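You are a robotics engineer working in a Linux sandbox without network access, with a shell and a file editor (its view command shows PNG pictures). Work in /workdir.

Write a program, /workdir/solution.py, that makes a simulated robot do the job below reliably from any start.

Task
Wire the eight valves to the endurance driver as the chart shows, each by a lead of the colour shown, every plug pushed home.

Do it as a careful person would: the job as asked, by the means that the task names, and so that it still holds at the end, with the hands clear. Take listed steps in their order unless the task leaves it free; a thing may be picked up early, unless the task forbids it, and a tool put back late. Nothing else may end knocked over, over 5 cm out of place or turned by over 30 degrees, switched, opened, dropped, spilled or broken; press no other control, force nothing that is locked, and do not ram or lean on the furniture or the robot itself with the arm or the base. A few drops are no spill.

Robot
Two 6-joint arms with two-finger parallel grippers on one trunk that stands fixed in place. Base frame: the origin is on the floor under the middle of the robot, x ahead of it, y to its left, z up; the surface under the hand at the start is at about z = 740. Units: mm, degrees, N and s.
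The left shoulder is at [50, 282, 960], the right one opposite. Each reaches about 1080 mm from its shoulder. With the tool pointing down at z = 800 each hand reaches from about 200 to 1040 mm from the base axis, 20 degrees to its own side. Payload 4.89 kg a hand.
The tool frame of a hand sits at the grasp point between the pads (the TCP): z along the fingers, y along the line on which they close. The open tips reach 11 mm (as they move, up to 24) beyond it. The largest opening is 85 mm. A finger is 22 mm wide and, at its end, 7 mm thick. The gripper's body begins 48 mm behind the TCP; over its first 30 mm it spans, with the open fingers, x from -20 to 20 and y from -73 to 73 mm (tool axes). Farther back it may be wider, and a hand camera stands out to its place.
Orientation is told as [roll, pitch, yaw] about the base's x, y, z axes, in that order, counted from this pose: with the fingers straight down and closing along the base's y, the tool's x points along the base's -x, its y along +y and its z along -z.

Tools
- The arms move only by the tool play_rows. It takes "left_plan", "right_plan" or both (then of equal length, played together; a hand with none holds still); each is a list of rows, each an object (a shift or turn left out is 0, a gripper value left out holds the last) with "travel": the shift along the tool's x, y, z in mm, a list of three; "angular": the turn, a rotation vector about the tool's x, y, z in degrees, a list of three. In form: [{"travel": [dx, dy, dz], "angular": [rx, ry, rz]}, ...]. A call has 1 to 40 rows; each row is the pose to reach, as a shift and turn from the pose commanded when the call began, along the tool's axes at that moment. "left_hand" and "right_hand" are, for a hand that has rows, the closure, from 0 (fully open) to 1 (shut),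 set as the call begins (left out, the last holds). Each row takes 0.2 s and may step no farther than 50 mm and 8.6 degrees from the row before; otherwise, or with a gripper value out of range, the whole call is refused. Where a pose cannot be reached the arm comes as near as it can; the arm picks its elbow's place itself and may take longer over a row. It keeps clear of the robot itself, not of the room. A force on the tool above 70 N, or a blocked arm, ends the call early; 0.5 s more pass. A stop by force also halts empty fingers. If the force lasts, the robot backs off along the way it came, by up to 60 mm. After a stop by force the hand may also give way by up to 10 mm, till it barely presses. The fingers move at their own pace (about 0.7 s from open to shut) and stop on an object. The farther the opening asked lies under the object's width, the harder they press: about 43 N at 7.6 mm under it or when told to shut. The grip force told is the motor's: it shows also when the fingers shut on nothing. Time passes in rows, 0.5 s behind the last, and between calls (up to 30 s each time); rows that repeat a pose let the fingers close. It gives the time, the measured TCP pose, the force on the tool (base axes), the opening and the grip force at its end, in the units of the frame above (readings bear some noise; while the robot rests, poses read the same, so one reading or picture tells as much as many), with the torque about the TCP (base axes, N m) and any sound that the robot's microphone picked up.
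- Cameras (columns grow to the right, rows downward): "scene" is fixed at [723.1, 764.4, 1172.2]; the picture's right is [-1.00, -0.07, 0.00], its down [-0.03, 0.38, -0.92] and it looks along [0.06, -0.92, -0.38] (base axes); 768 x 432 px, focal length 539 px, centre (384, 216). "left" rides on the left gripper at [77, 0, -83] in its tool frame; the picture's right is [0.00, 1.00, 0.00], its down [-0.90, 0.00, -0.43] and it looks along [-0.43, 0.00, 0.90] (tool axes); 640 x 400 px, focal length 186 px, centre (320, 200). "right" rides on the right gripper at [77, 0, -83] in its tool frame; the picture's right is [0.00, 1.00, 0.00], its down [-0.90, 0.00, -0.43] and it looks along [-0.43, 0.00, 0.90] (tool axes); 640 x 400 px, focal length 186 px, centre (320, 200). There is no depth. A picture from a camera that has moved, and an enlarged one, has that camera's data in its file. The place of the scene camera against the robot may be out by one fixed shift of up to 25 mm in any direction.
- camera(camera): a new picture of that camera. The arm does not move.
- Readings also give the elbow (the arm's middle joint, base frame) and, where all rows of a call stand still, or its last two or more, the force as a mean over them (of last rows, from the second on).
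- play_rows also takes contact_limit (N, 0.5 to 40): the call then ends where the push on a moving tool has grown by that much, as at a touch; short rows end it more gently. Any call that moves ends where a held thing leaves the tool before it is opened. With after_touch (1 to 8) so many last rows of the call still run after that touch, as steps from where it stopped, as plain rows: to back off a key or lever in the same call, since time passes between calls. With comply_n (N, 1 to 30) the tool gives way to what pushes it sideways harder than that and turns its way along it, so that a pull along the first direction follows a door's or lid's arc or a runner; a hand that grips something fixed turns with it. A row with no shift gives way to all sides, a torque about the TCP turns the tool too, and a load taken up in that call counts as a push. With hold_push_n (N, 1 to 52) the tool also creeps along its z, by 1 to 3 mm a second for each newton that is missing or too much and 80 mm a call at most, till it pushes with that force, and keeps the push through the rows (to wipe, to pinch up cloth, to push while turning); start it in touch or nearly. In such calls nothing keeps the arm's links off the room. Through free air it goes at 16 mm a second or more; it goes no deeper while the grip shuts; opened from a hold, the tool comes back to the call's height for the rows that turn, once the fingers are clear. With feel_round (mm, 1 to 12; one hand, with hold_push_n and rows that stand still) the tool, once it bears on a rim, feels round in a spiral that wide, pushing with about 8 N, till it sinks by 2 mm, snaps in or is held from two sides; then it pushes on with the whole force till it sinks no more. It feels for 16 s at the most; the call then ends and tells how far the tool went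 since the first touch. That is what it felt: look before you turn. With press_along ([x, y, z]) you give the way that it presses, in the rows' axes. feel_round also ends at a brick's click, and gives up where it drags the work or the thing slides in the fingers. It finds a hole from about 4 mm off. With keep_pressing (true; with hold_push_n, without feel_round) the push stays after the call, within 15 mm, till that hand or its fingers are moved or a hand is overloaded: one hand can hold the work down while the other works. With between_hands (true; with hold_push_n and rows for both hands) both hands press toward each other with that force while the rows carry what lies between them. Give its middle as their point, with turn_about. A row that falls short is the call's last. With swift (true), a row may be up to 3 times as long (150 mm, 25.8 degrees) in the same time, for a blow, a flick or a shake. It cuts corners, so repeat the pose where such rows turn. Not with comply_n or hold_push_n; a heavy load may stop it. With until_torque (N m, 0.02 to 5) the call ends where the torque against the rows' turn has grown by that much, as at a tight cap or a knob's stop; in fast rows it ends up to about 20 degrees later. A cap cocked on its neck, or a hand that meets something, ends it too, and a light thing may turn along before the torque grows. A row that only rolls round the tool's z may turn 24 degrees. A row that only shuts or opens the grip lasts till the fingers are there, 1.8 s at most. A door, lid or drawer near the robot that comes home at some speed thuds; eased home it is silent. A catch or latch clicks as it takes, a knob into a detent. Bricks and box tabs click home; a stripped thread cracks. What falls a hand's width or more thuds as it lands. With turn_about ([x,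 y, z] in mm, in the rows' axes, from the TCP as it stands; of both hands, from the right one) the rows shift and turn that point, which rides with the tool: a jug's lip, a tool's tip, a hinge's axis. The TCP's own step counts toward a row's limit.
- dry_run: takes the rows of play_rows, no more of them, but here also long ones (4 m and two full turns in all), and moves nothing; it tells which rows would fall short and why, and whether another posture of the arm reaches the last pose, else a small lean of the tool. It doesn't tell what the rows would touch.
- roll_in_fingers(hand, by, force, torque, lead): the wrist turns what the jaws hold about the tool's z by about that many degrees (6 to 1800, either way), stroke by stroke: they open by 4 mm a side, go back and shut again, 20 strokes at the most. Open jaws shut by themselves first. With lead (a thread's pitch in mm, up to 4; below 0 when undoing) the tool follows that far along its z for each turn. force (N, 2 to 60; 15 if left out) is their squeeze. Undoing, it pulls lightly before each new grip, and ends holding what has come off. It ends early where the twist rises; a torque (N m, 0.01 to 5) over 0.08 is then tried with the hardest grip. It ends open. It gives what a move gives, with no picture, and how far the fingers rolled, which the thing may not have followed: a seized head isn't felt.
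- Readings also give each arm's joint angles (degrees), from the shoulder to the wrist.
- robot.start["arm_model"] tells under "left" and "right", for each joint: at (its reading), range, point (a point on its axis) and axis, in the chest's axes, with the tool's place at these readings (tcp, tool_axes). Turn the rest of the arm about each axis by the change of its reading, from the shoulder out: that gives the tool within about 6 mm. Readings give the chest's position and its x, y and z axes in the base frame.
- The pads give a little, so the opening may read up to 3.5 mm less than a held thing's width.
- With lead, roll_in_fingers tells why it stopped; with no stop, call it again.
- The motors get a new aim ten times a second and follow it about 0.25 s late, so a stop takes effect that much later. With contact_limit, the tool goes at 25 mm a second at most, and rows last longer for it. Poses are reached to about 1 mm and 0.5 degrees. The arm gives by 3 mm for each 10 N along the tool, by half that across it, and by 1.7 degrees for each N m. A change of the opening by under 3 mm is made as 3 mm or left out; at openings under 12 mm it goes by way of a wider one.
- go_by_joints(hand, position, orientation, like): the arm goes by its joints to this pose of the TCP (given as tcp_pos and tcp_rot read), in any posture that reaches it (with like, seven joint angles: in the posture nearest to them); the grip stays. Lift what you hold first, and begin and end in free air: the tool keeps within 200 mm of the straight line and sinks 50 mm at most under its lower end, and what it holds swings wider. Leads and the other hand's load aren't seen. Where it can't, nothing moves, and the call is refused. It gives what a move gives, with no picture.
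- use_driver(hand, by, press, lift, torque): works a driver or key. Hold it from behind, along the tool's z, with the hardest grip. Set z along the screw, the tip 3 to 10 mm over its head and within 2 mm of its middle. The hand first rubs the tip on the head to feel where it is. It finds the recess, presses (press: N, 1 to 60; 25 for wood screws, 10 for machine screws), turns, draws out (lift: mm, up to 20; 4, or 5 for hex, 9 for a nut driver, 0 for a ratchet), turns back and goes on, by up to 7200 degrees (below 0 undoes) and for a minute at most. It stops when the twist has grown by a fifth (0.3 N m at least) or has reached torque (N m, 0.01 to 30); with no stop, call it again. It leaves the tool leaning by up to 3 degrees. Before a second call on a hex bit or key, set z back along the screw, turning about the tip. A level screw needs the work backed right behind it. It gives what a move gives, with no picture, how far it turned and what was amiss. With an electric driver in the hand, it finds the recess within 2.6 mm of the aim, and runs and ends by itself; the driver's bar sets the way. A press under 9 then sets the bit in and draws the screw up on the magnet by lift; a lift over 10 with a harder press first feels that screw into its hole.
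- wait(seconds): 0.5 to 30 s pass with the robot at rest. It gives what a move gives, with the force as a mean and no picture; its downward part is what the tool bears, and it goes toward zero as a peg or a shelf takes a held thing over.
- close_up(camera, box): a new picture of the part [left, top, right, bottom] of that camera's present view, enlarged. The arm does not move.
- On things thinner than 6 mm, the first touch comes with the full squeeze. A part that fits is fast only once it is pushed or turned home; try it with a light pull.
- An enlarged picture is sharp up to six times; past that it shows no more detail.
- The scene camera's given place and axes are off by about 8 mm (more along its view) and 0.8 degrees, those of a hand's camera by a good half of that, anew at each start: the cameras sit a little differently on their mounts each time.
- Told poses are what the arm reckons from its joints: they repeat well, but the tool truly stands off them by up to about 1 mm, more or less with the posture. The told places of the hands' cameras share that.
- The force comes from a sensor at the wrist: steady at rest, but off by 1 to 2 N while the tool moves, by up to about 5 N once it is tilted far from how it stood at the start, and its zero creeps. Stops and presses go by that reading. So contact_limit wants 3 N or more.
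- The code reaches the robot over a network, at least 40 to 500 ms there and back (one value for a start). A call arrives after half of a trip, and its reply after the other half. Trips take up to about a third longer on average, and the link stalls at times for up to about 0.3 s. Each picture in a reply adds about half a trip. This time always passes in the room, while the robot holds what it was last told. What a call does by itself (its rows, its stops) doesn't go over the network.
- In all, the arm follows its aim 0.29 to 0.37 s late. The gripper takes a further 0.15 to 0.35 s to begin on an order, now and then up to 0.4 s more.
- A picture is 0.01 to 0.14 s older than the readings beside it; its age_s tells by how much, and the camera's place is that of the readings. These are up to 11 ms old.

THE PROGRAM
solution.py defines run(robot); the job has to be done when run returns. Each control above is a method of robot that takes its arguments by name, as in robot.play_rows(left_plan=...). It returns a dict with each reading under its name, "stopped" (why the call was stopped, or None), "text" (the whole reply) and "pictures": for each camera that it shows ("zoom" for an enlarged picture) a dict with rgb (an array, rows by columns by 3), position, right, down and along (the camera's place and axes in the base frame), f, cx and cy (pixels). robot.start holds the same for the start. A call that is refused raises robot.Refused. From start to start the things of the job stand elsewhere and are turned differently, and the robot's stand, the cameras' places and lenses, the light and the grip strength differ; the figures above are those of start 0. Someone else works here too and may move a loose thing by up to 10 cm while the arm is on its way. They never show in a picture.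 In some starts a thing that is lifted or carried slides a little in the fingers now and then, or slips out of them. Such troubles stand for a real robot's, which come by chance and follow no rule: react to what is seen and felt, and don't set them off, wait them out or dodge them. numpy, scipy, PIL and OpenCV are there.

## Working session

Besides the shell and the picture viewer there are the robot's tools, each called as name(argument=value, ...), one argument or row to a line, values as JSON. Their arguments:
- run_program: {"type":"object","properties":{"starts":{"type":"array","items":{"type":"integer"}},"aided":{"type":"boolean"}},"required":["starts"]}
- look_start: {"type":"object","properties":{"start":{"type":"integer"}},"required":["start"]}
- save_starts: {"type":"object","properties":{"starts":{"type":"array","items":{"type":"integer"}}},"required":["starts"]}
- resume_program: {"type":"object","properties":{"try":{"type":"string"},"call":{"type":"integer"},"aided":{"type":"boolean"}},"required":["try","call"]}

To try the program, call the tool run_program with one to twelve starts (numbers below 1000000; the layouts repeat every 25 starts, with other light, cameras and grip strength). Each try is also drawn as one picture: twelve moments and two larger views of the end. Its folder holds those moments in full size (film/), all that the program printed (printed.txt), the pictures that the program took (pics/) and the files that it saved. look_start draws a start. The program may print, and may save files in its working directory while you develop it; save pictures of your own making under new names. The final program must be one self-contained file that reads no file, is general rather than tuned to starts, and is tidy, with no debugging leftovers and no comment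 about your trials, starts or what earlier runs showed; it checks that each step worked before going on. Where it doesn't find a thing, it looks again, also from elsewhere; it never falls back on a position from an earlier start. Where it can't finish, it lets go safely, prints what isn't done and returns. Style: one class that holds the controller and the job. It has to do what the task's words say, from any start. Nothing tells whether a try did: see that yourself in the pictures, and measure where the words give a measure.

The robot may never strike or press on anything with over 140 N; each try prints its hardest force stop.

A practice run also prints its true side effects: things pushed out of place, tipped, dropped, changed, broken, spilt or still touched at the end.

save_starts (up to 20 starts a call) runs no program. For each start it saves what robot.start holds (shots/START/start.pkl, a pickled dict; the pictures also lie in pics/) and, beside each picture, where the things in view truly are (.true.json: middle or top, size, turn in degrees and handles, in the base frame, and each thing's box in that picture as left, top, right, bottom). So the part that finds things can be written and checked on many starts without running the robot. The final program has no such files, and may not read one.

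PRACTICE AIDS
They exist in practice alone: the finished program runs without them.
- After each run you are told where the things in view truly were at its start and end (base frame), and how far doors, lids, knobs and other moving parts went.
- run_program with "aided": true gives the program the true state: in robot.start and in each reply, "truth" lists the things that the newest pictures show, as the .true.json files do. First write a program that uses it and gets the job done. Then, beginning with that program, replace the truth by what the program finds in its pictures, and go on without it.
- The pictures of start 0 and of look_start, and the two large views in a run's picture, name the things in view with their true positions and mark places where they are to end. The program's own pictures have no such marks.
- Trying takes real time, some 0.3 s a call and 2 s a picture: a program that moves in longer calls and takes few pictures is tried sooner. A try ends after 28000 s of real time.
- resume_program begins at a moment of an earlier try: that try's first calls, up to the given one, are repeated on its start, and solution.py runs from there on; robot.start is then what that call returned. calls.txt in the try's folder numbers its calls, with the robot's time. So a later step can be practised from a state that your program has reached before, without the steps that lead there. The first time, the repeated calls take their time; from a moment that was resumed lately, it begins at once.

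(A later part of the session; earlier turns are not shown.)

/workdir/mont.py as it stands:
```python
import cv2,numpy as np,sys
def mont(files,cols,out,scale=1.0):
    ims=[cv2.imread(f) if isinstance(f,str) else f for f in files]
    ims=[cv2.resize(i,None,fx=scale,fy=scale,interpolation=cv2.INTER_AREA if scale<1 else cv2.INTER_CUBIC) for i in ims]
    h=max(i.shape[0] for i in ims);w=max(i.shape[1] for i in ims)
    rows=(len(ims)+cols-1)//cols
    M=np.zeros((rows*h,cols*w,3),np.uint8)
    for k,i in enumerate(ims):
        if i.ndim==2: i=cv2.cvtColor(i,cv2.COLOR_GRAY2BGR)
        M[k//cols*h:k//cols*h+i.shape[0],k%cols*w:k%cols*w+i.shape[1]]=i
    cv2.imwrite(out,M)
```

run_program(
  starts=[4001,4003,4006,4008,4011,4012,4014,4015,4017,4019,4020,4022],
  aided=false,
)

```text
start 4001: the program ran to its end; ended at 1128 s after 570 calls; force stops 0; side effects: none; picture: runs/029_start4001/film.png
truly, at the start (base frame, mm): yellow test lead middle [958.0, 370.0, 743.0]; yellow plug middle [850.0, 365.0, 747.0], turned -75.0 degrees; yellow plug middle [863.0, 319.0, 747.0], turned -75.0 degrees; blue test lead middle [1005.0, 235.0, 743.0]; blue plug middle [903.0, 256.0, 747.0], turned -89.0 degrees; blue plug middle [904.0, 208.0, 747.0], turned -89.0 degrees; blue test lead middle [947.0, 17.0, 743.0]; blue plug middle [856.0, 75.0, 747.0], turned -110.0 degrees; blue plug middle [840.0, 30.0, 747.0], turned -110.0 degrees; yellow test lead middle [955.0, 133.0, 743.0]; yellow plug middle [852.0, 164.0, 747.0], turned -94.0 degrees; yellow plug middle [848.0, 116.0, 747.0], turned -94.0 degrees; blue test lead middle [967.0, -131.0, 743.0]; blue plug middle [864.0, -100.0, 747.0], turned -94.0 degrees; blue plug middle [861.0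, -147.0, 747.0], turned -94.0 degrees; yellow test lead middle [892.0, -79.0, 744.0]
truly, at the end (base frame, mm): yellow test lead middle [745.0, -106.0, 817.0]; yellow plug middle [710.0, -37.0, 808.0], turned 145.0 degrees; yellow plug middle [710.0, -176.0, 821.0], turned 8.0 degrees; blue test lead middle [750.0, -190.0, 826.0]; blue plug middle [710.0, -102.0, 807.0], turned 137.0 degrees; blue plug middle [710.0, -268.0, 821.0], turned 35.0 degrees; blue test lead middle [740.0, 211.0, 847.0]; blue plug middle [710.0, 334.0, 821.0], turned 169.0 degrees; blue plug middle [710.0, 90.0, 807.0], turned 21.0 degrees; yellow test lead middle [752.0, 206.0, 833.0]; yellow plug middle [710.0, 288.0, 821.0], turned 160.0 degrees; yellow plug middle [710.0, 123.0, 807.0], turned 21.0 degrees; blue test lead middle [747.0, -115.0, 841.0]; blue plug middle [710.0, -7.0, 807.0], turned 165.0 degrees; blue plug middle [710.0, -222.0, 821.0], turned 11.0 degrees; yellow test lead middle [752.0, -193.0, 851.0]
All eight valves are wired.

start 4003: the program ran to its end; ended at 999 s after 559 calls; force stops 0; side effects: none; picture: runs/029_start4003/film.png
truly, at the start (base frame, mm): yellow test lead middle [1002.0, 302.0, 744.0]; yellow plug middle [908.0, 360.0, 747.0], turned -111.0 degrees; yellow plug middle [899.0, 317.0, 747.0], turned -115.0 degrees; blue test lead middle [932.0, 257.0, 744.0]; blue plug middle [826.0, 271.0, 747.0], turned -84.0 degrees; blue plug middle [828.0, 223.0, 747.0], turned -85.0 degrees; blue test lead middle [919.0, 63.0, 743.0]; blue plug middle [811.0, 69.0, 747.0], turned -80.0 degrees; blue plug middle [819.0, 22.0, 747.0], turned -80.0 degrees; yellow test lead middle [938.0, 164.0, 743.0]; yellow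 plug middle [830.0, 175.0, 747.0], turned -83.0 degrees; yellow plug middle [836.0, 127.0, 747.0], turned -83.0 degrees; blue test lead middle [919.0, -112.0, 743.0]; blue plug middle [807.0, -103.0, 747.0], turned -81.0 degrees; blue plug middle [824.0, -149.0, 747.0], turned -89.0 degrees; yellow test lead middle [948.0, -33.0, 743.0]
truly, at the end (base frame, mm): yellow test lead middle [747.0, -108.0, 818.0]; yellow plug middle [710.0, -38.0, 808.0], turned 148.0 degrees; yellow plug middle [710.0, -176.0, 821.0], turned -3.0 degrees; blue test lead middle [741.0, 212.0, 850.0]; blue plug middle [710.0, 90.0, 807.0], turned -164.0 degrees; blue plug middle [710.0, 334.0, 821.0], turned -12.0 degrees; blue test lead middle [753.0, -186.0, 833.0]; blue plug middle [710.0, -102.0, 807.0], turned 161.0 degrees; blue plug middle [710.0, -268.0, 821.0], turned 15.0 degrees; yellow test lead middle [742.0, -195.0, 845.0]; yellow plug middle [710.0, -70.0, 807.0], turned 161.0 degrees; yellow plug middle [710.0, -314.0, 821.0], turned 7.0 degrees; blue test lead middle [748.0, -114.0, 842.0]; blue plug middle [710.0, -6.0, 807.0], turned 164.0 degrees; blue plug middle [710.0, -222.0, 821.0], turned 12.0 degrees; yellow test lead middle [745.0, 135.0, 836.0]
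All eight valves are wired.

start 4006: the program ran to its end; ended at 1187 s after 569 calls; force stops 0; side effects: none; picture: runs/029_start4006/film.png
truly, at the start (base frame, mm): yellow test lead middle [960.0, 318.0, 743.0]; yellow plug middle [858.0, 350.0, 747.0], turned -95.0 degrees; yellow plug middle [851.0, 306.0, 747.0], turned -94.0 degrees; blue test lead middle [998.0, 246.0, 743.0]; blue plug middle [892.0, 226.0, 747.0], turned -67.0 degrees; blue plug middle [908.0, 190.0, 747.0], turned -71.0 degrees; blue test lead middle [976.0, 43.0, 744.0]; blue plug middle [874.0, 80.0, 747.0], turned -98.0 degrees; blue plug middle [870.0, 35.0, 747.0], turned -97.0 degrees; yellow test lead middle [901.0, 66.0, 743.0]; yellow plug middle [805.0, 117.0, 747.0], turned -106.0 degrees; yellow plug middle [793.0, 71.0, 747.0], turned -106.0 degrees; blue test lead middle [928.0, -134.0, 743.0]; blue plug middle [828.0, -95.0, 747.0], turned -99.0 degrees; blue plug middle [821.0, -142.0, 747.0], turned -99.0 degrees; yellow test lead middle [910.0, -5.0, 743.0]
truly, at the end (base frame, mm): yellow test lead middle [747.0, -106.0, 819.0]; yellow plug middle [710.0, -37.0, 807.0], turned 144.0 degrees; yellow plug middle [710.0, -176.0, 821.0], turned 9.0 degrees; blue test lead middle [754.0, -190.0, 835.0]; blue plug middle [710.0, -103.0, 807.0], turned 152.0 degrees; blue plug middle [710.0, -268.0, 821.0], turned 8.0 degrees; blue test lead middle [743.0, 211.0, 851.0]; blue plug middle [710.0, 334.0, 821.0], turned 175.0 degrees; blue plug middle [710.0, 90.0, 807.0], turned 16.0 degrees; yellow test lead middle [743.0, -193.0, 850.0]; yellow plug middle [710.0, -70.0, 807.0], turned 167.0 degrees; yellow plug middle [710.0, -314.0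, 821.0], turned -30.0 degrees; blue test lead middle [746.0, -114.0, 839.0]; blue plug middle [710.0, -6.0, 807.0], turned 163.0 degrees; blue plug middle [710.0, -222.0, 821.0], turned 9.0 degrees; yellow test lead middle [748.0, 132.0, 840.0]
All eight valves are wired.

start 4008: the program ran to its end; ended at 1058 s after 564 calls; force stops 0; side effects: none; picture: runs/029_start4008/film.png
truly, at the start (base frame, mm): yellow test lead middle [975.0, 306.0, 743.0]; yellow plug middle [887.0, 369.0, 747.0], turned -113.0 degrees; yellow plug middle [868.0, 325.0, 747.0], turned -113.0 degrees; blue test lead middle [914.0, 229.0, 743.0]; blue plug middle [809.0, 254.0, 747.0], turned -90.0 degrees; blue plug middle [809.0, 206.0, 747.0], turned -90.0 degrees; blue test lead middle [912.0, 33.0, 744.0]; blue plug middle [827.0, 81.0, 747.0], turned -100.0 degrees; blue plug middle [796.0, 35.0, 747.0], turned -96.0 degrees; yellow test lead middle [980.0, 131.0, 743.0]; yellow plug middle [890.0, 159.0, 747.0], turned -116.0 degrees; yellow plug middle [869.0, 116.0, 747.0], turned -116.0 degrees; blue test lead middle [990.0, -120.0, 743.0]; blue plug middle [888.0, -104.0, 747.0], turned -88.0 degrees; blue plug middle [890.0, -152.0, 747.0], turned -88.0 degrees; yellow test lead middle [919.0, -6.0, 744.0]
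truly, at the end (base frame, mm): yellow test lead middle [744.0, -106.0, 816.0]; yellow plug middle [710.0, -37.0, 807.0], turned 145.0 degrees; yellow plug middle [710.0, -176.0, 821.0], turned 6.0 degrees; blue test lead middle [753.0, -190.0, 833.0]; blue plug middle [710.0, -102.0, 807.0], turned 155.0 degrees; blue plug middle [710.0, -268.0, 821.0], turned 7.0 degrees; blue test lead middle [742.0, 211.0, 847.0]; blue plug middle [710.0, 334.0, 821.0], turned 175.0 degrees; blue plug middle [710.0, 90.0, 807.0], turned 13.0 degrees; yellow test lead middle [742.0, 135.0, 842.0]; yellow plug middle [710.0, 242.0, 821.0], turned 134.0 degrees; yellow plug middle [710.0, 26.0, 807.0], turned 79.0 degrees; blue test lead middle [746.0, -115.0, 835.0]; blue plug middle [710.0, -7.0, 807.0], turned 157.0 degrees; blue plug middle [710.0, -222.0, 821.0], turned 31.0 degrees; yellow test lead middle [743.0, -191.0, 847.0]
All eight valves are wired.

start 4011: the program ran to its end; ended at 1215 s after 630 calls; force stops 0; side effects: none; picture: runs/029_start4011/film.png
truly, at the start (base frame, mm): yellow test lead middle [1010.0, 228.0, 743.0]; yellow plug middle [920.0, 285.0, 747.0], turned -112.0 degrees; yellow plug middle [902.0, 241.0, 747.0], turned -112.0 degrees; blue test lead middle [918.0, 193.0, 743.0]; blue plug middle [812.0, 221.0, 747.0], turned -86.0 degrees; blue plug middle [815.0, 173.0, 747.0], turned -86.0 degrees; blue test lead middle [927.0, -31.0, 743.0]; blue plug middle [832.0, 23.0, 747.0], turned -106.0 degrees; blue plug middle [821.0, -24.0, 747.0], turned -106.0 degrees; yellow test lead middle [968.0, 86.0, 743.0]; yellow plug middle [874.0, 118.0, 747.0], turned -107.0 degrees; yellow plug middle [860.0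, 72.0, 747.0], turned -107.0 degrees; blue test lead middle [925.0, -158.0, 743.0]; blue plug middle [817.0, -149.0, 747.0], turned -82.0 degrees; blue plug middle [824.0, -197.0, 747.0], turned -82.0 degrees; yellow test lead middle [944.0, -100.0, 743.0]
truly, at the end (base frame, mm): yellow test lead middle [755.0, 157.0, 836.0]; yellow plug middle [710.0, 238.0, 821.0], turned 177.0 degrees; yellow plug middle [710.0, 73.0, 807.0], turned 25.0 degrees; blue test lead middle [751.0, 76.0, 822.0]; blue plug middle [710.0, 146.0, 821.0], turned 172.0 degrees; blue plug middle [710.0, 7.0, 807.0], turned 3.0 degrees; blue test lead middle [746.0, -167.0, 843.0]; blue plug middle [710.0, -56.0, 807.0], turned 154.0 degrees; blue plug middle [710.0, -272.0, 821.0], turned 6.0 degrees; yellow test lead middle [746.0, 86.0, 834.0]; yellow plug middle [710.0, 192.0, 821.0], turned 135.0 degrees; yellow plug middle [710.0, -23.0, 807.0], turned 60.0 degrees; blue test lead middle [756.0, -234.0, 840.0]; blue plug middle [710.0, -152.0, 807.0], turned 164.0 degrees; blue plug middle [710.0, -318.0, 821.0], turned 11.0 degrees; yellow test lead middle [735.0, -245.0, 876.0]
Setback: the lead slipped out of the fingers
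Setback: the lead slipped out of the fingers
All eight valves are wired.

start 4012: the program ran to its end; ended at 1006 s after 561 calls; force stops 0; side effects: none; picture: runs/029_start4012/film.png
truly, at the start (base frame, mm): yellow test lead middle [929.0, 452.0, 743.0]; yellow plug middle [821.0, 445.0, 747.0], turned -74.0 degrees; yellow plug middle [835.0, 399.0, 747.0], turned -74.0 degrees; blue test lead middle [964.0, 317.0, 743.0]; blue plug middle [856.0, 315.0, 747.0], turned -76.0 degrees; blue plug middle [868.0, 268.0, 747.0], turned -76.0 degrees; blue test lead middle [908.0, 100.0, 743.0]; blue plug middle [805.0, 132.0, 747.0], turned -95.0 degrees; blue plug middle [801.0, 85.0, 747.0], turned -95.0 degrees; yellow test lead middle [958.0, 203.0, 743.0]; yellow plug middle [851.0, 223.0, 747.0], turned -88.0 degrees; yellow plug middle [853.0, 175.0, 747.0], turned -88.0 degrees; blue test lead middle [953.0, -131.0, 743.0]; blue plug middle [872.0, -60.0, 747.0], turned -119.0 degrees; blue plug middle [849.0, -102.0, 747.0], turned -116.0 degrees; yellow test lead middle [973.0, 21.0, 743.0]
truly, at the end (base frame, mm): yellow test lead middle [747.0, -56.0, 819.0]; yellow plug middle [710.0, 13.0, 807.0], turned 150.0 degrees; yellow plug middle [710.0, -126.0, 821.0], turned 6.0 degrees; blue test lead middle [750.0, -141.0, 830.0]; blue plug middle [710.0, -52.0, 807.0], turned 152.0 degrees; blue plug middle [710.0, -218.0, 821.0], turned 9.0 degrees; blue test lead middle [743.0, -64.0, 834.0]; blue plug middle [710.0, 44.0, 807.0], turned 163.0 degrees; blue plug middle [710.0, -172.0, 821.0], turned 12.0 degrees; yellow test lead middle [752.0, 256.0, 831.0]; yellow plug middle [710.0, 338.0, 821.0], turned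 159.0 degrees; yellow plug middle [710.0, 172.0, 807.0], turned 21.0 degrees; blue test lead middle [739.0, 264.0, 847.0]; blue plug middle [710.0, 384.0, 821.0], turned 176.0 degrees; blue plug middle [710.0, 140.0, 807.0], turned 30.0 degrees; yellow test lead middle [742.0, -146.0, 838.0]
All eight valves are wired.

start 4014: the program ran to its end; ended at 1091 s after 550 calls; force stops 0; side effects: none; picture: runs/029_start4014/film.png
truly, at the start (base frame, mm): yellow test lead middle [1002.0, 231.0, 744.0]; yellow plug middle [893.0, 238.0, 747.0], turned -84.0 degrees; yellow plug middle [903.0, 195.0, 747.0], turned -85.0 degrees; blue test lead middle [923.0, 247.0, 743.0]; blue plug middle [817.0, 266.0, 747.0], turned -88.0 degrees; blue plug middle [819.0, 218.0, 747.0], turned -88.0 degrees; blue test lead middle [929.0, 45.0, 743.0]; blue plug middle [825.0, 74.0, 747.0], turned -92.0 degrees; blue plug middle [823.0, 26.0, 747.0], turned -92.0 degrees; yellow test lead middle [937.0, 143.0, 743.0]; yellow plug middle [831.0, 164.0, 747.0], turned -91.0 degrees; yellow plug middle [831.0, 117.0, 747.0], turned -87.0 degrees; blue test lead middle [967.0, -116.0, 743.0]; blue plug middle [862.0, -93.0, 747.0], turned -89.0 degrees; blue plug middle [862.0, -141.0, 747.0], turned -89.0 degrees; yellow test lead middle [931.0, -47.0, 743.0]
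truly, at the end (base frame, mm): yellow test lead middle [741.0, -194.0, 849.0]; yellow plug middle [710.0, -70.0, 807.0], turned 143.0 degrees; yellow plug middle [710.0, -314.0, 821.0], turned 11.0 degrees; blue test lead middle [742.0, 211.0, 847.0]; blue plug middle [710.0, 334.0, 821.0], turned 176.0 degrees; blue plug middle [710.0, 90.0, 807.0], turned 15.0 degrees; blue test lead middle [746.0, -115.0, 838.0]; blue plug middle [710.0, -7.0, 807.0], turned 162.0 degrees; blue plug middle [710.0, -222.0, 821.0], turned 12.0 degrees; yellow test lead middle [744.0, 134.0, 836.0]; yellow plug middle [710.0, 242.0, 821.0], turned 164.0 degrees; yellow plug middle [710.0, 26.0, 807.0], turned 18.0 degrees; blue test lead middle [754.0, -186.0, 834.0]; blue plug middle [710.0, -103.0, 807.0], turned 159.0 degrees; blue plug middle [710.0, -268.0, 821.0], turned 16.0 degrees; yellow test lead middle [753.0, 205.0, 834.0]
All eight valves are wired.

start 4015: the program ran to its end; ended at 1192 s after 597 calls; force stops 0; side effects: none; picture: runs/029_start4015/film.png
truly, at the start (base frame, mm): yellow test lead middle [907.0, 330.0, 743.0]; yellow plug middle [803.0, 298.0, 747.0], turned -60.0 degrees; yellow plug middle [827.0, 257.0, 747.0], turned -60.0 degrees; blue test lead middle [960.0, 147.0, 743.0]; blue plug middle [855.0, 170.0, 747.0], turned -90.0 degrees; blue plug middle [855.0, 122.0, 747.0], turned -90.0 degrees; blue test lead middle [945.0, -53.0, 743.0]; blue plug middle [839.0, -33.0, 747.0], turned -88.0 degrees; blue plug middle [841.0, -81.0, 747.0], turned -88.0 degrees; yellow test lead middle [922.0, 25.0, 743.0]; yellow plug middle [823.0, 69.0, 747.0], turned -101.0 degrees; yellow plug middle [813.0, 22.0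, 747.0], turned -101.0 degrees; blue test lead middle [962.0, -208.0, 743.0]; blue plug middle [856.0, -192.0, 747.0], turned -86.0 degrees; blue plug middle [859.0, -240.0, 747.0], turned -86.0 degrees; yellow test lead middle [928.0, -135.0, 743.0]
truly, at the end (base frame, mm): yellow test lead middle [752.0, 105.0, 831.0]; yellow plug middle [710.0, 188.0, 821.0], turned 164.0 degrees; yellow plug middle [710.0, 22.0, 807.0], turned 20.0 degrees; blue test lead middle [739.0, -213.0, 821.0]; blue plug middle [710.0, -107.0, 808.0], turned 149.0 degrees; blue plug middle [710.0, -322.0, 821.0], turned 8.0 degrees; blue test lead middle [741.0, 114.0, 845.0]; blue plug middle [710.0, 234.0, 821.0], turned 175.0 degrees; blue plug middle [710.0, -10.0, 807.0], turned 26.0 degrees; yellow test lead middle [740.0, -291.0, 841.0]; yellow plug middle [710.0, -170.0, 807.0], turned 162.0 degrees; yellow plug middle [710.0, -414.0, 821.0], turned 20.0 degrees; blue test lead middle [749.0, -286.0, 826.0]; blue plug middle [710.0, -202.0, 807.0], turned 162.0 degrees; blue plug middle [710.0, -368.0, 821.0], turned 10.0 degrees; yellow test lead middle [744.0, 38.0, 837.0]
All eight valves are wired.

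start 4017: the program ran to its end; ended at 984 s after 561 calls; force stops 0; side effects: none; picture: runs/029_start4017/film.png
truly, at the start (base frame, mm): yellow test lead middle [938.0, 280.0, 743.0]; yellow plug middle [881.0, 363.0, 747.0], turned -124.0 degrees; yellow plug middle [833.0, 329.0, 747.0], turned -128.0 degrees; blue test lead middle [928.0, 244.0, 745.0]; blue plug middle [816.0, 272.0, 747.0], turned -95.0 degrees; blue plug middle [831.0, 226.0, 747.0], turned -96.0 degrees; blue test lead middle [919.0, 66.0, 743.0]; blue plug middle [812.0, 86.0, 747.0], turned -85.0 degrees; blue plug middle [815.0, 38.0, 747.0], turned -87.0 degrees; yellow test lead middle [916.0, 138.0, 743.0]; yellow plug middle [815.0, 170.0, 747.0], turned -96.0 degrees; yellow plug middle [807.0, 123.0, 747.0], turned -92.0 degrees; blue test lead middle [967.0, -173.0, 744.0]; blue plug middle [894.0, -94.0, 747.0], turned -125.0 degrees; blue plug middle [867.0, -134.0, 747.0], turned -123.0 degrees; yellow test lead middle [919.0, -111.0, 743.0]
truly, at the end (base frame, mm): yellow test lead middle [753.0, 205.0, 834.0]; yellow plug middle [710.0, 288.0, 821.0], turned 160.0 degrees; yellow plug middle [710.0, 122.0, 807.0], turned 20.0 degrees; blue test lead middle [754.0, -190.0, 837.0]; blue plug middle [710.0, -102.0, 807.0], turned 157.0 degrees; blue plug middle [710.0, -268.0, 821.0], turned 2.0 degrees; blue test lead middle [747.0, -115.0, 839.0]; blue plug middle [710.0, -7.0, 807.0], turned 161.0 degrees; blue plug middle [710.0, -222.0, 821.0], turned 13.0 degrees; yellow test lead middle [741.0, -194.0, 849.0]; yellow plug middle [710.0, -70.0, 807.0], turned 148.0 degrees; yellow plug middle [710.0, -314.0, 821.0], turned 4.0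 degrees; blue test lead middle [729.0, 208.0, 881.0]; blue plug middle [710.0, 334.0, 821.0], turned -94.0 degrees; blue plug middle [710.0, 90.0, 807.0], turned -43.0 degrees; yellow test lead middle [746.0, 133.0, 839.0]
All eight valves are wired.

start 4019: the program ran to its end; ended at 1151 s after 544 calls; force stops 0; side effects: none; picture: runs/029_start4019/film.png
truly, at the start (base frame, mm): yellow test lead middle [967.0, 316.0, 743.0]; yellow plug middle [860.0, 306.0, 747.0], turned -72.0 degrees; yellow plug middle [875.0, 261.0, 747.0], turned -72.0 degrees; blue test lead middle [1006.0, 211.0, 743.0]; blue plug middle [900.0, 192.0, 747.0], turned -67.0 degrees; blue plug middle [919.0, 148.0, 747.0], turned -67.0 degrees; blue test lead middle [941.0, 25.0, 744.0]; blue plug middle [833.0, 36.0, 747.0], turned -83.0 degrees; blue plug middle [839.0, -11.0, 747.0], turned -83.0 degrees; yellow test lead middle [944.0, 117.0, 743.0]; yellow plug middle [834.0, 127.0, 747.0], turned -77.0 degrees; yellow plug middle [845.0, 80.0, 747.0], turned -77.0 degrees; blue test lead middle [922.0, -195.0, 743.0]; blue plug middle [823.0, -152.0, 747.0], turned -101.0 degrees; blue plug middle [814.0, -199.0, 747.0], turned -101.0 degrees; yellow test lead middle [896.0, -23.0, 743.0]
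truly, at the end (base frame, mm): yellow test lead middle [747.0, -157.0, 819.0]; yellow plug middle [710.0, -87.0, 807.0], turned 147.0 degrees; yellow plug middle [710.0, -226.0, 821.0], turned 4.0 degrees; blue test lead middle [740.0, 162.0, 845.0]; blue plug middle [710.0, 284.0, 821.0], turned 168.0 degrees; blue plug middle [710.0, 40.0, 807.0], turned 19.0 degrees; blue test lead middle [746.0, -169.0, 838.0]; blue plug middle [710.0, -57.0, 807.0], turned 155.0 degrees; blue plug middle [710.0, -272.0, 821.0], turned 5.0 degrees; yellow test lead middle [748.0, 83.0, 847.0]; yellow plug middle [710.0, 192.0, 821.0], turned 175.0 degrees; yellow plug middle [710.0, -24.0, 807.0], turned -5.0 degrees; blue test lead middle [755.0, -235.0, 834.0]; blue plug middle [710.0, -152.0, 807.0], turned 165.0 degrees; blue plug middle [710.0, -318.0, 821.0], turned 4.0 degrees; yellow test lead middle [742.0, -241.0, 846.0]
All eight valves are wired.

start 4020: the program ran to its end; ended at 1087 s after 581 calls; force stops 0; side effects: none; picture: runs/029_start4020/film.png
truly, at the start (base frame, mm): yellow test lead middle [950.0, 372.0, 743.0]; yellow plug middle [841.0, 378.0, 747.0], turned -80.0 degrees; yellow plug middle [850.0, 331.0, 747.0], turned -80.0 degrees; blue test lead middle [970.0, 222.0, 743.0]; blue plug middle [865.0, 247.0, 747.0], turned -90.0 degrees; blue plug middle [865.0, 199.0, 747.0], turned -90.0 degrees; blue test lead middle [945.0, 43.0, 743.0]; blue plug middle [846.0, 83.0, 747.0], turned -99.0 degrees; blue plug middle [838.0, 36.0, 747.0], turned -99.0 degrees; yellow test lead middle [928.0, 145.0, 743.0]; yellow plug middle [823.0, 169.0, 747.0], turned -90.0 degrees; yellow plug middle [823.0, 121.0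, 747.0], turned -90.0 degrees; blue test lead middle [929.0, -145.0, 743.0]; blue plug middle [832.0, -109.0, 747.0], turned -105.0 degrees; blue plug middle [820.0, -156.0, 747.0], turned -105.0 degrees; yellow test lead middle [966.0, -35.0, 743.0]
truly, at the end (base frame, mm): yellow test lead middle [746.0, -108.0, 820.0]; yellow plug middle [709.0, -39.0, 808.0], turned 149.0 degrees; yellow plug middle [709.0, -176.0, 821.0], turned 6.0 degrees; blue test lead middle [747.0, 130.0, 821.0]; blue plug middle [710.0, 196.0, 821.0], turned 166.0 degrees; blue plug middle [710.0, 57.0, 807.0], turned 25.0 degrees; blue test lead middle [746.0, -118.0, 842.0]; blue plug middle [710.0, -6.0, 807.0], turned 152.0 degrees; blue plug middle [710.0, -222.0, 821.0], turned 6.0 degrees; yellow test lead middle [740.0, -194.0, 846.0]; yellow plug middle [710.0, -70.0, 807.0], turned 151.0 degrees; yellow plug middle [710.0, -314.0, 821.0], turned 6.0 degrees; blue test lead middle [738.0, 214.0, 849.0]; blue plug middle [710.0, 334.0, 821.0], turned -156.0 degrees; blue plug middle [710.0, 90.0, 807.0], turned 20.0 degrees; yellow test lead middle [744.0, 140.0, 830.0]
All eight valves are wired.

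start 4022: the program ran to its end; ended at 1080 s after 564 calls; force stops 0; side effects: none; picture: runs/029_start4022/film.png
truly, at the start (base frame, mm): yellow test lead middle [958.0, 376.0, 743.0]; yellow plug middle [850.0, 364.0, 747.0], turned -71.0 degrees; yellow plug middle [866.0, 319.0, 747.0], turned -71.0 degrees; blue test lead middle [916.0, 215.0, 743.0]; blue plug middle [815.0, 250.0, 747.0], turned -96.0 degrees; blue plug middle [810.0, 202.0, 747.0], turned -96.0 degrees; blue test lead middle [945.0, 34.0, 743.0]; blue plug middle [848.0, 81.0, 747.0], turned -103.0 degrees; blue plug middle [838.0, 34.0, 747.0], turned -103.0 degrees; yellow test lead middle [928.0, 145.0, 743.0]; yellow plug middle [823.0, 169.0, 747.0], turned -90.0 degrees; yellow plug middle [823.0, 121.0, 747.0], turned -90.0 degrees; blue test lead middle [986.0, -105.0, 744.0]; blue plug middle [902.0, -40.0, 747.0], turned -82.0 degrees; blue plug middle [908.0, -88.0, 747.0], turned -82.0 degrees; yellow test lead middle [908.0, -31.0, 743.0]
truly, at the end (base frame, mm): yellow test lead middle [744.0, -106.0, 816.0]; yellow plug middle [710.0, -37.0, 807.0], turned 145.0 degrees; yellow plug middle [710.0, -176.0, 821.0], turned 9.0 degrees; blue test lead middle [746.0, -119.0, 839.0]; blue plug middle [710.0, -7.0, 807.0], turned 157.0 degrees; blue plug middle [710.0, -222.0, 821.0], turned 7.0 degrees; blue test lead middle [752.0, -190.0, 832.0]; blue plug middle [710.0, -102.0, 807.0], turned 153.0 degrees; blue plug middle [710.0, -268.0, 821.0], turned 6.0 degrees; yellow test lead middle [744.0, 134.0, 836.0]; yellow plug middle [710.0, 242.0, 821.0], turned 164.0 degrees; yellow plug middle [710.0, 26.0, 807.0], turned 22.0 degrees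; blue test lead middle [738.0, 208.0, 849.0]; blue plug middle [710.0, 334.0, 821.0], turned 139.0 degrees; blue plug middle [710.0, 90.0, 807.0], turned -74.0 degrees; yellow test lead middle [740.0, -196.0, 846.0]
All eight valves are wired.
```

```bash
cd /workdir; cp solution.py final_v8_run029.py; cat ends.py; python ends.py 029; ls runs/029_start4001 runs/029_start4001/film
```

```text
import sys,glob,cv2,numpy as np
from mont import mont
runs=sorted(glob.glob(f'runs/{sys.argv[1]}_start*'))
ims=[]
for r in runs:
    fs=sorted(glob.glob(r+'/pics/*_zoom.png'),key=lambda f:int(f.split('/')[-1].split('_')[0]))[-2:]
    if not fs: continue
    im=np.hstack([cv2.resize(cv2.imread(f),(640,400))[::-1,::-1][70:330] for f in fs]); im=np.ascontiguousarray(im)
    cv2.putText(im,r[5:],(5,20),0,0.7,(255,0,255),2); ims.append(im)
mont(ims[:6],1,'v/a.png'); 
if ims[6:]: mont(ims[6:],1,'v/b.png')
runs/029_start4001:
calls.txt
film
film.png
pics
printed.txt
solution.py

runs/029_start4001/film:
00_0s.png
01_38s.png
02_96s.png
03_127s.png
04_176s.png
05_262s.png
06_373s.png
07_524s.png
08_727s.png
09_850s.png
10_1000s.png
11_1128s.png
```

View /workdir/v/a.png

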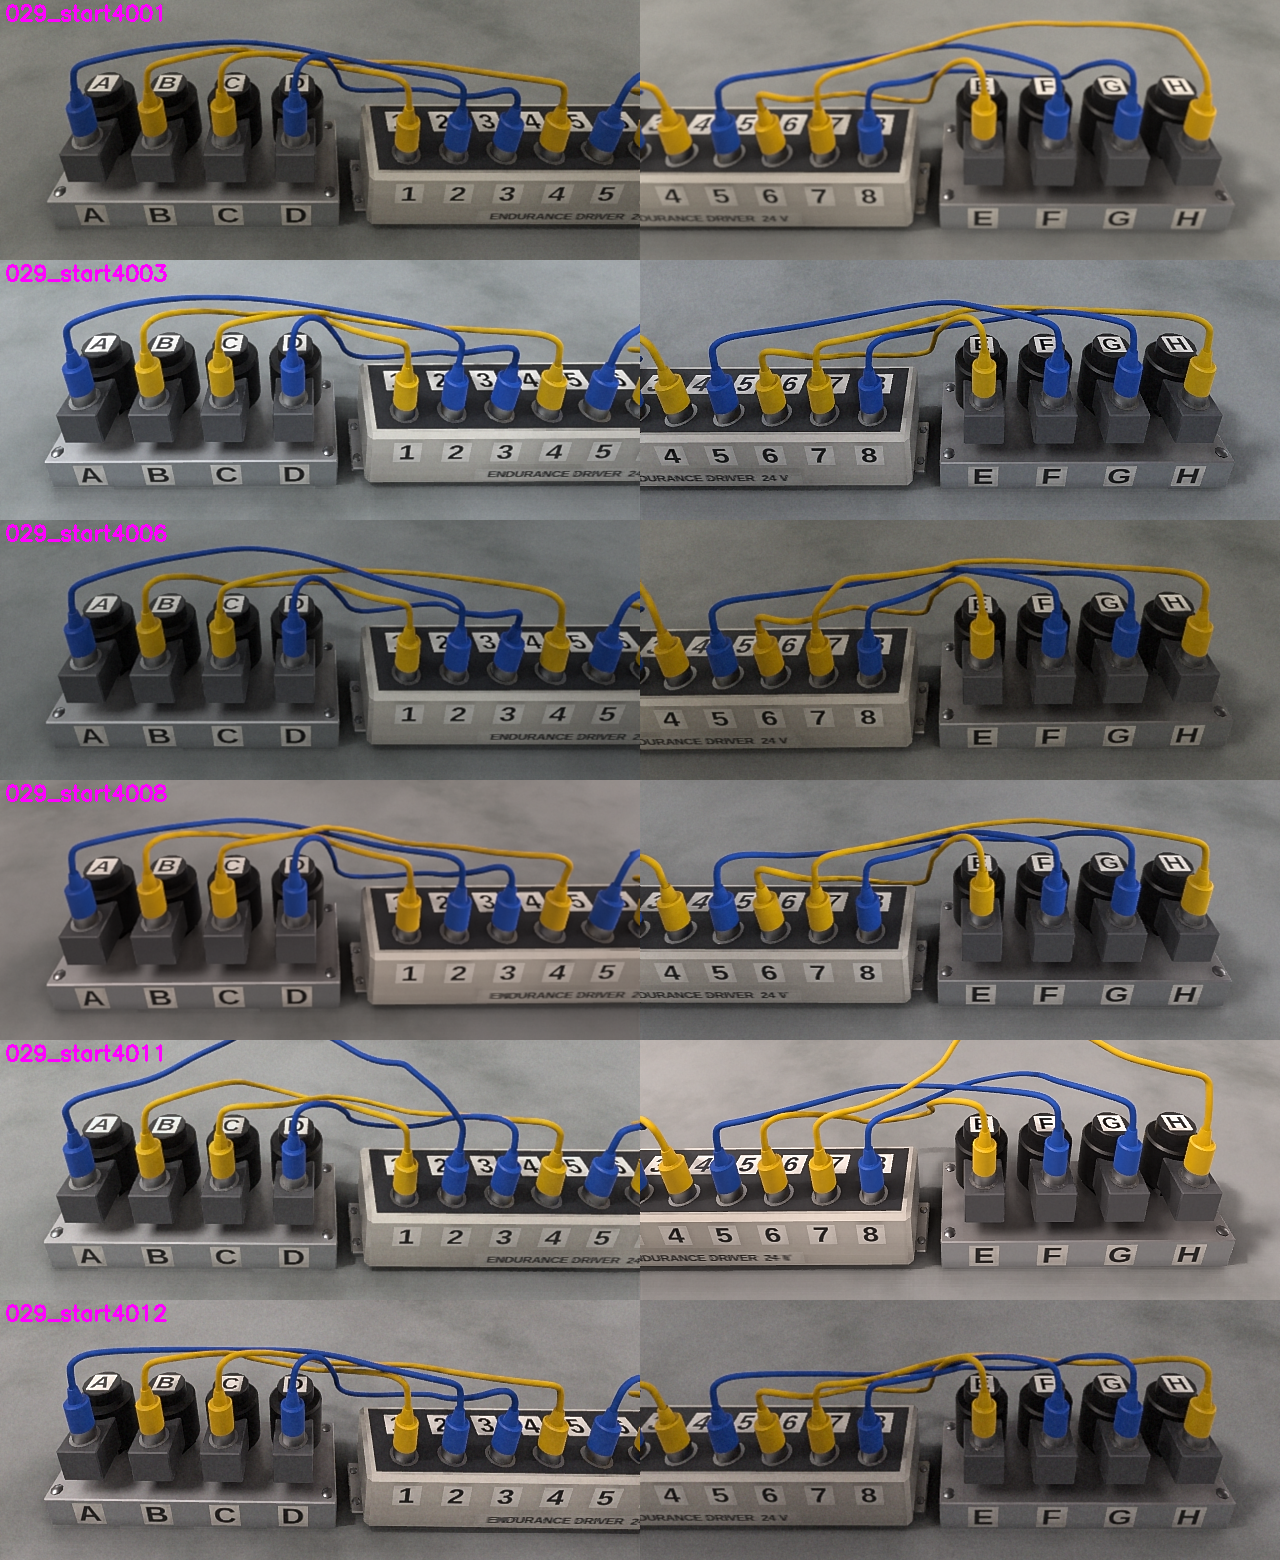

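View /workdir/v/b.png

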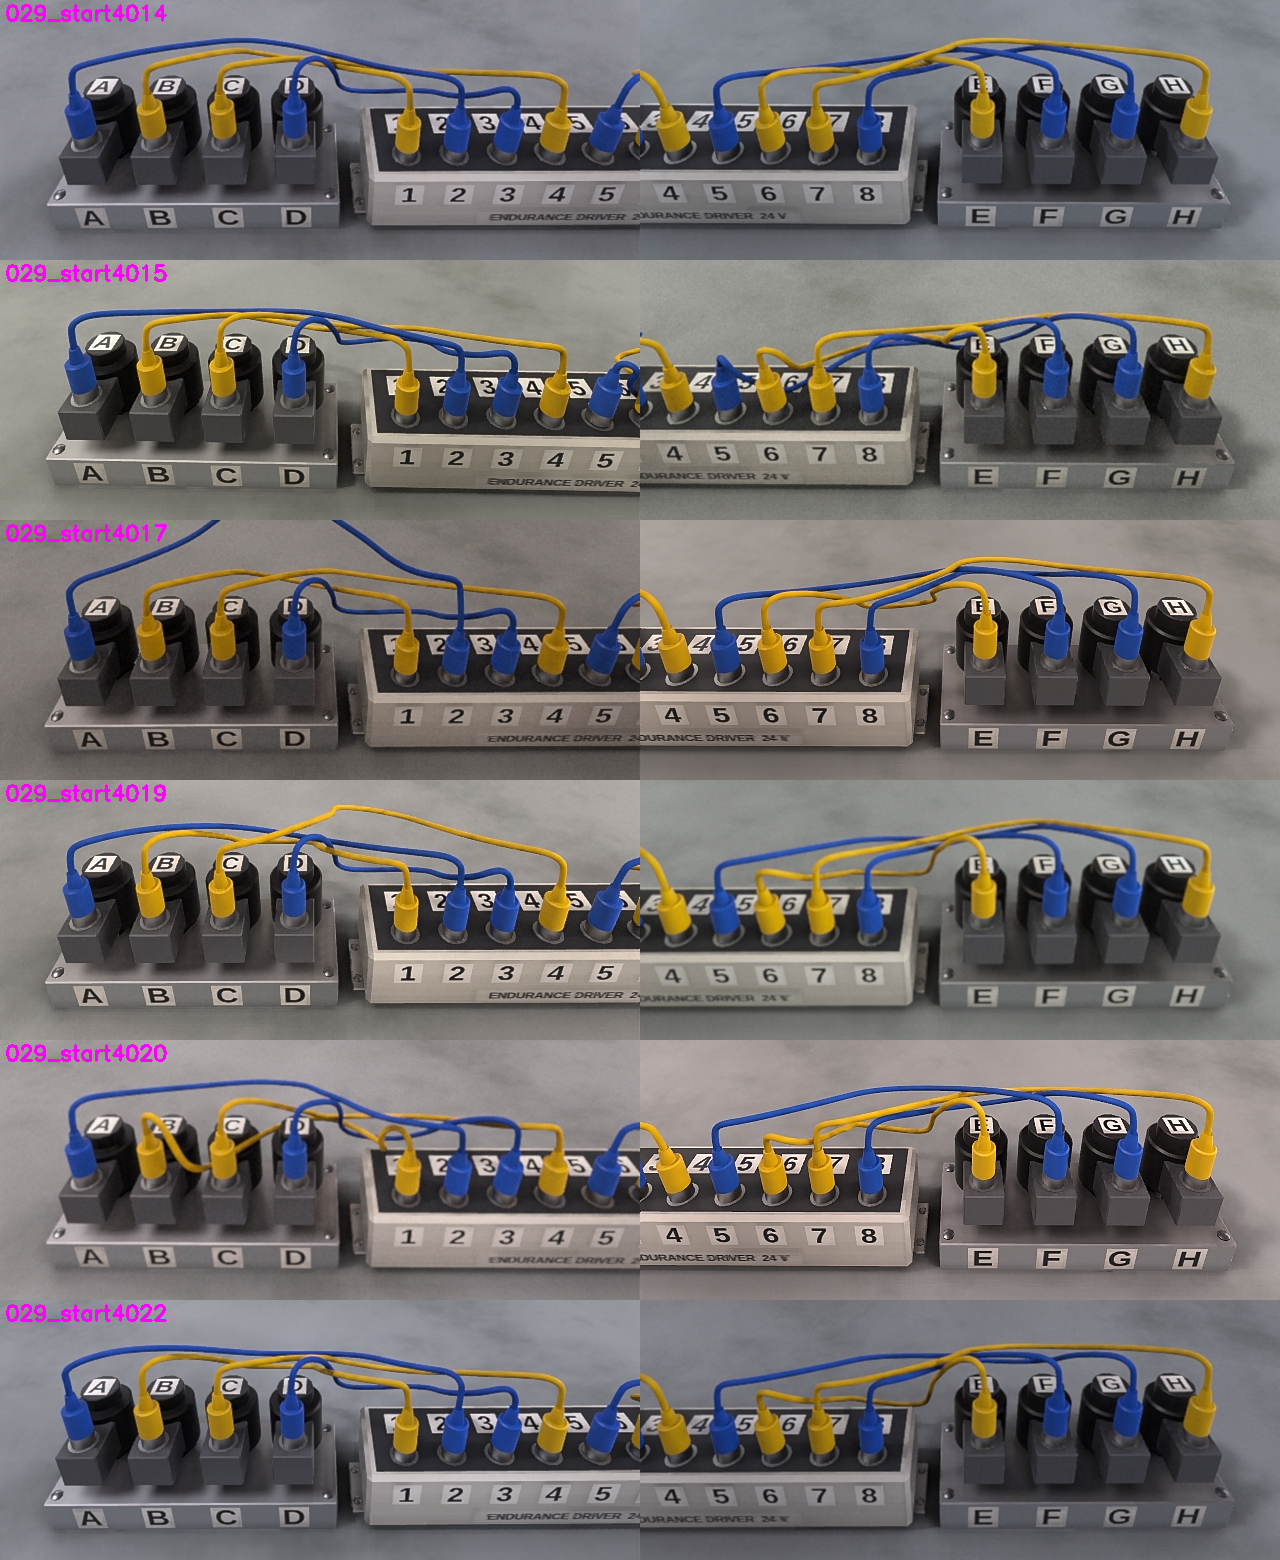

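```bash
cd /workdir; head -5 runs/029_start4011/calls.txt | cut -c1-250; grep -n "wait" runs/029_start4011/calls.txt | cut -c1-160 | head -40; grep -nE "note\(|show\(|snap\(|mark\(|open\(|truth|pickle|import " solution.py; cat c_rig.py c_chart.py; tail -8 solution.py
```

```text
1 2.2 s play_rows
2 2.4 s camera
3 2.6 s camera
4 5.4 s play_rows
5 5.5 s camera
159:159 291.8 s wait
241:241 457.8 s wait
374:374 720.6 s wait
442:442 857.2 s wait
446:446 866.4 s wait
454:454 877.4 s wait
458:458 883.0 s wait
462:462 889.1 s wait
479:479 929.7 s wait
483:483 939.1 s wait
496:496 955.8 s wait
505:505 976.6 s wait
509:509 986.9 s wait
513:513 997.1 s wait
569:569 1100.0 s wait
573:573 1105.4 s wait
577:577 1110.1 s wait
593:593 1149.6 s wait
7:import cv2
8:import numpy as np
9:from scipy.ndimage import map_coordinates
10:from scipy.optimize import least_squares, linear_sum_assignment
11:from scipy.spatial.transform import Rotation
    # The sockets

    def spot_rig(self, views):
        """The middle and heading of the socket row, and how many of its white labels show."""
        step = 2.0
        depths, widths = np.arange(450, 1000, step), np.arange(-700, 700, step)
        marks = {}
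        for height in np.unique(LABEL_HEIGHTS):
            marks[height] = np.zeros((len(depths), len(widths)), np.float32)
            for view in views:
                plan = np.log(20 + np.maximum(0, self.flatten(
                    view, view["rgb"].min(2), Z * (self.table + height),
                    depths[:, None] * X, widths[:, None] * Y)))
                sides = [np.roll(cv2.blur(plan, size), shift, axis)
                         for axis, size in enumerate([(7, 2), (2, 7)]) for shift in (-6, 6)]
                contrast = cv2.blur(plan, (7, 7)) - np.max(sides, 0)
                marks[height] = np.maximum(marks[height], np.clip(4 * contrast - 0.2, 0, 1))
            marks[height] = cv2.blur(cv2.dilate(marks[height], np.ones((3, 3))), (3, 3))
        best = (-1.0, None, None)
        for heading in np.arange(-15.0, 15.1, 0.5):
            offsets = np.stack([LABEL_DEPTHS, ROW_PLACES], 1) @ self.turn(Z * heading)[:2, :2].T
            count = sum(np.roll(marks[height], -np.round(offset / step).astype(int), (0, 1))
                        for height, offset in zip(LABEL_HEIGHTS, offsets))
            row, column = np.unravel_index(count.argmax(), count.shape)
            if count[row, column] > best[0]:
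                best = (count[row, column], np.array([depths[row], widths[column]]), heading)
        return best

    def ring_middle(self, view, guess, reach):
        """The middle of the concentric rings of a socket near the guess, or None."""
        step, radius = 0.25, 10.5
        grid = np.arange(-radius - reach, radius + reach + step / 2, step)
        corners = guess + (radius + 2) * np.array([X + Y, X - Y, Y - X, -X - Y])
        if not self.in_picture(view, self.project(view, corners)).all():
            return None
        patch = self.flatten(view, self.grey(view), guess, grid[:, None] * X, grid[:, None] * Y)
        patch = np.log(np.maximum(patch, 0) + 20)
        slope = cv2.Sobel(patch, cv2.CV_32F, 0, 1) + 1j * cv2.Sobel(patch, cv2.CV_32F, 1, 0)
        strength = np.abs(slope) + 1e-6
        near = np.arange(-radius, radius + step / 2, step)
        spoke = near[:, None] + 1j * near[None] + 1e-6
        weight = ((np.abs(spoke) > 3) & (np.abs(spoke) < radius)) / np.abs(spoke)

        def spread(field, kernel):
            return cv2.matchTemplate(field.astype(np.float32), kernel.astype(np.float32),
                                     cv2.TM_CCORR)

        field, kernel = slope ** 2 / strength, weight * (spoke / np.abs(spoke)) ** 2
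        radial = spread(field.real, kernel.real) + spread(field.imag, kernel.imag)
        row, column = np.unravel_index(radial.argmax(), radial.shape)
        if (min(row, column) < 1 or max(row, column) > len(radial) - 2
                or radial[row, column] < 0.7 * spread(strength, weight)[row, column]):
            return None
        shift = np.array([row + self.crest(radial[row - 1:row + 2, column]),
                          column + self.crest(radial[row, column - 1:column + 2])])
        return guess + [*(shift * step - reach), 0]

    @staticmethod
    def crest(three):
        """Where a parabola through three values peaks, from the middle one."""
        bend = np.minimum(three[0] - 2 * three[1] + three[2], -1e-9)
        return np.clip(0.5 * (three[0] - three[2]) / bend, -1, 1)

    def socket_row(self, values):
        """The sockets for a row's x, y, z and heading, and a shift of each valve bank."""
        points = np.stack([np.zeros(16), ROW_PLACES, ROW_HEIGHTS], 1)
        points[:4] += values[4:7]
        points[12:] += values[7:10]
        return values[:3] + points @ self.turn(Z * values[3]).T

    def calibrate(self, hand, views, guess):
        """Fits the camera's seat on its mount and the sockets to the uncorrected views.

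        The driver's sockets look alike, so the fit counts only if the valves agree with it.
        """
        start = np.array([*guess, self.rig[1]] + [0.0] * 12)
        leeway = np.array([20, 20, 10, 3] + [1] * 6 + [5] * 3 + [0.7] * 3)
        limits = np.array([np.inf] * 4 + [2] * 6 + [np.inf] * 6)
        values, sights = start, []

        def misfit(trial):
            sockets = self.socket_row(trial)
            moved = [self.remounted(view, trial[10:]) for view in views]
            errors = [self.project(moved[number], sockets[socket]) - pixel
                      for number, socket, pixel in sights]
            return np.concatenate([*errors, 0.2 * (trial - start) / leeway])

        for reach in (13, 8, 4, 3):
            sights = []
            for number, view in enumerate(views):
                moved = self.remounted(view, values[10:])
                for socket, place in enumerate(self.socket_row(values)):
                    found = self.ring_middle(moved, place, reach)
                    if found is not None:
                        sights.append((number, socket, self.project(moved, found)))
            if len(sights) < 8:
                return False
            fit = least_squares(misfit, values, bounds=(-limits, limits), loss="cauchy",
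                                f_scale=max(0.3, reach / 6))
            values = fit.x
        good = np.linalg.norm(fit.fun[:2 * len(sights)].reshape(-1, 2), axis=1) < 0.8
        numbers, sockets = np.array([sight[:2] for sight in sights])[good].T
        on_driver = np.isin(sockets, DRIVER)
        self.note(f"{hand}: {good.sum()}/{len(good)} {on_driver.sum()} {np.bincount(numbers)} {values.round(2)}")
        if min(on_driver.sum(), (~on_driver).sum()) < 10 or (np.bincount(numbers) >= 3).sum() < 4:
            return False
        self.mount_error[hand], self.sockets[hand] = values[10:], self.socket_row(values)
        return True

    # The chart

    def chart_bars(self, view):
        """The coloured bars on white in an upside-down picture: colour, left end, right end."""
        light = view["rgb"].min(2)
        bars = []
        for colour in COLOURS:
            _, parts = cv2.connectedComponents((self.tint(view, colour) > 0.4).astype(np.uint8))
            for part in np.flatnonzero(np.bincount(parts.ravel())[1:] > 50) + 1:
                pixels = np.argwhere(parts == part)[:, ::-1]
                middle = pixels.mean(0)
                variances, ways = np.linalg.eigh(np.cov(pixels.T))
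                width, length = np.sqrt(12 * variances)
                way = ways[:, 1] * np.sign(ways[0, 1])
                beside = np.array([middle + along * length * way + across * width * ways[:, 0]
                                   for along in (-0.4, 0.4) for across in (-1.3, 1.3)])
                ground = np.median(self.sample(light, beside))
                if (4 < length / width < 16 and len(pixels) > 0.85 * width * length and way[0] > 0.8
                        and ground > 1.5 * light[parts == part].mean()):
                    bars.append((colour, middle + way * length / 2, middle - way * length / 2))
        return bars

    @staticmethod
    def glyph_shape(ink):
        """The ink scaled to fill a square, as a vector of length one."""
        left, top, width, height = cv2.boundingRect(ink.astype(np.uint8))
        shape = cv2.resize(ink[top:top + height, left:left + width].astype(np.float32), (20, 20),
                           interpolation=cv2.INTER_AREA)
        shape = cv2.GaussianBlur(shape, (0, 0), 1.0).ravel()
        return (shape - shape.mean()) / (np.linalg.norm(shape - shape.mean()) + 1e-9)

    def glyph_at(self, view, middle, rightward, downward):
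        """The shape of the dark sign in a parallelogram of the picture; blank if cut off."""
        grid = np.linspace(-0.5, 0.5, 64)
        pixels = middle + grid[:, None, None] * downward + grid[:, None] * rightward
        patch = self.sample(view["rgb"].max(2), pixels)
        _, parts = cv2.connectedComponents(
            (patch < np.mean(np.percentile(patch, (3, 80)))).astype(np.uint8))
        inner = np.bincount(parts[14:50, 14:50].ravel(), minlength=2)
        ink = parts == 1 + inner[1:].argmax()
        return self.glyph_shape(ink) * self.in_picture(view, pixels[ink]).all()

    def sign_models(self, signs):
        """The shapes of the signs, one in each column."""
        models = []
        for sign in signs:
            ink = np.zeros((120, 120), np.uint8)
            cv2.putText(ink, sign, (20, 100), cv2.FONT_HERSHEY_SIMPLEX, 3.5, 1, 13)
            if sign == "1":
                cv2.line(ink, (40, 100), (76, 100), 1, 11)
            models.append(self.glyph_shape(ink))
        return np.array(models).T

    def links_in(self, view):
        """The chart's rows as driver socket, valve socket and colour, or None."""
        bars = self.chart_bars(view)
        if len(bars) < len(DRIVER):
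            return None
        models = self.sign_models(CHANNEL_NAMES), self.sign_models(VALVE_NAMES)
        ends = np.array([bar[1:] for bar in bars])
        gaps = np.linalg.norm(ends[:, None] - ends, axis=3).max(2) + 1e6 * np.eye(len(bars))
        likeness = np.zeros((2, len(bars), len(DRIVER)))
        for row, neighbour in enumerate(gaps.argmin(1)):
            rightward = ends[row, 1] - ends[row, 0]
            if gaps[row, neighbour] < 0.9 * np.linalg.norm(rightward):
                for side, outward in enumerate((-1, 1)):
                    downward = ends[neighbour, side] - ends[row, side]
                    likeness[side, row] = self.glyph_at(
                        view, ends[row, side] + 0.22 * outward * rightward, 0.56 * rightward,
                        -1.15 * np.sign(downward[1]) * downward) @ models[side]
        rows = np.argsort(-likeness.max(2).min(0))[:len(DRIVER)]
        channels, valves = [linear_sum_assignment(-table[rows])[1] for table in likeness]
        if min(likeness[0, rows, channels].min(), likeness[1, rows, valves].min()) < 0.5:
            return None
        return sorted((DRIVER[channel], VALVES[valve], bars[row][0])
                      for channel, valve, row in zip(channels, valves, rows))

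    def read_chart(self):
        """Reads the chart until two pictures agree."""
        readings = []
        for back, aside, height, radius in ((60, 150, 370, 300), (90, 140, 330, 340),
                                            (110, 200, 300, 380), (60, 140, 430, 450)):
            self.move(self.both(back, aside, height, -12, 62))
            for hand in HANDS:
                view = self.look_at(hand, self.on_rig(440, 0, 240), radius)
                links = self.links_in(view)
                self.show(view, [])
                self.note(f"chart {links}")
                if links and links in readings:
                    self.links = sorted(links, key=lambda link: abs(ROW_PLACES[link[0]]
                                                                    - ROW_PLACES[link[1]]))
                    return
                readings.append(links)
        raise Trouble("the chart cannot be read")

            recovery = [self.regroup] + [self.set_down] * (self.setbacks % 5 == 0)
        if not self.attempt(self.regroup, self.set_down):
            self.attempt(self.let_go, self.regroup)
        self.report()


def run(robot):
    Wiring(robot).work()
```

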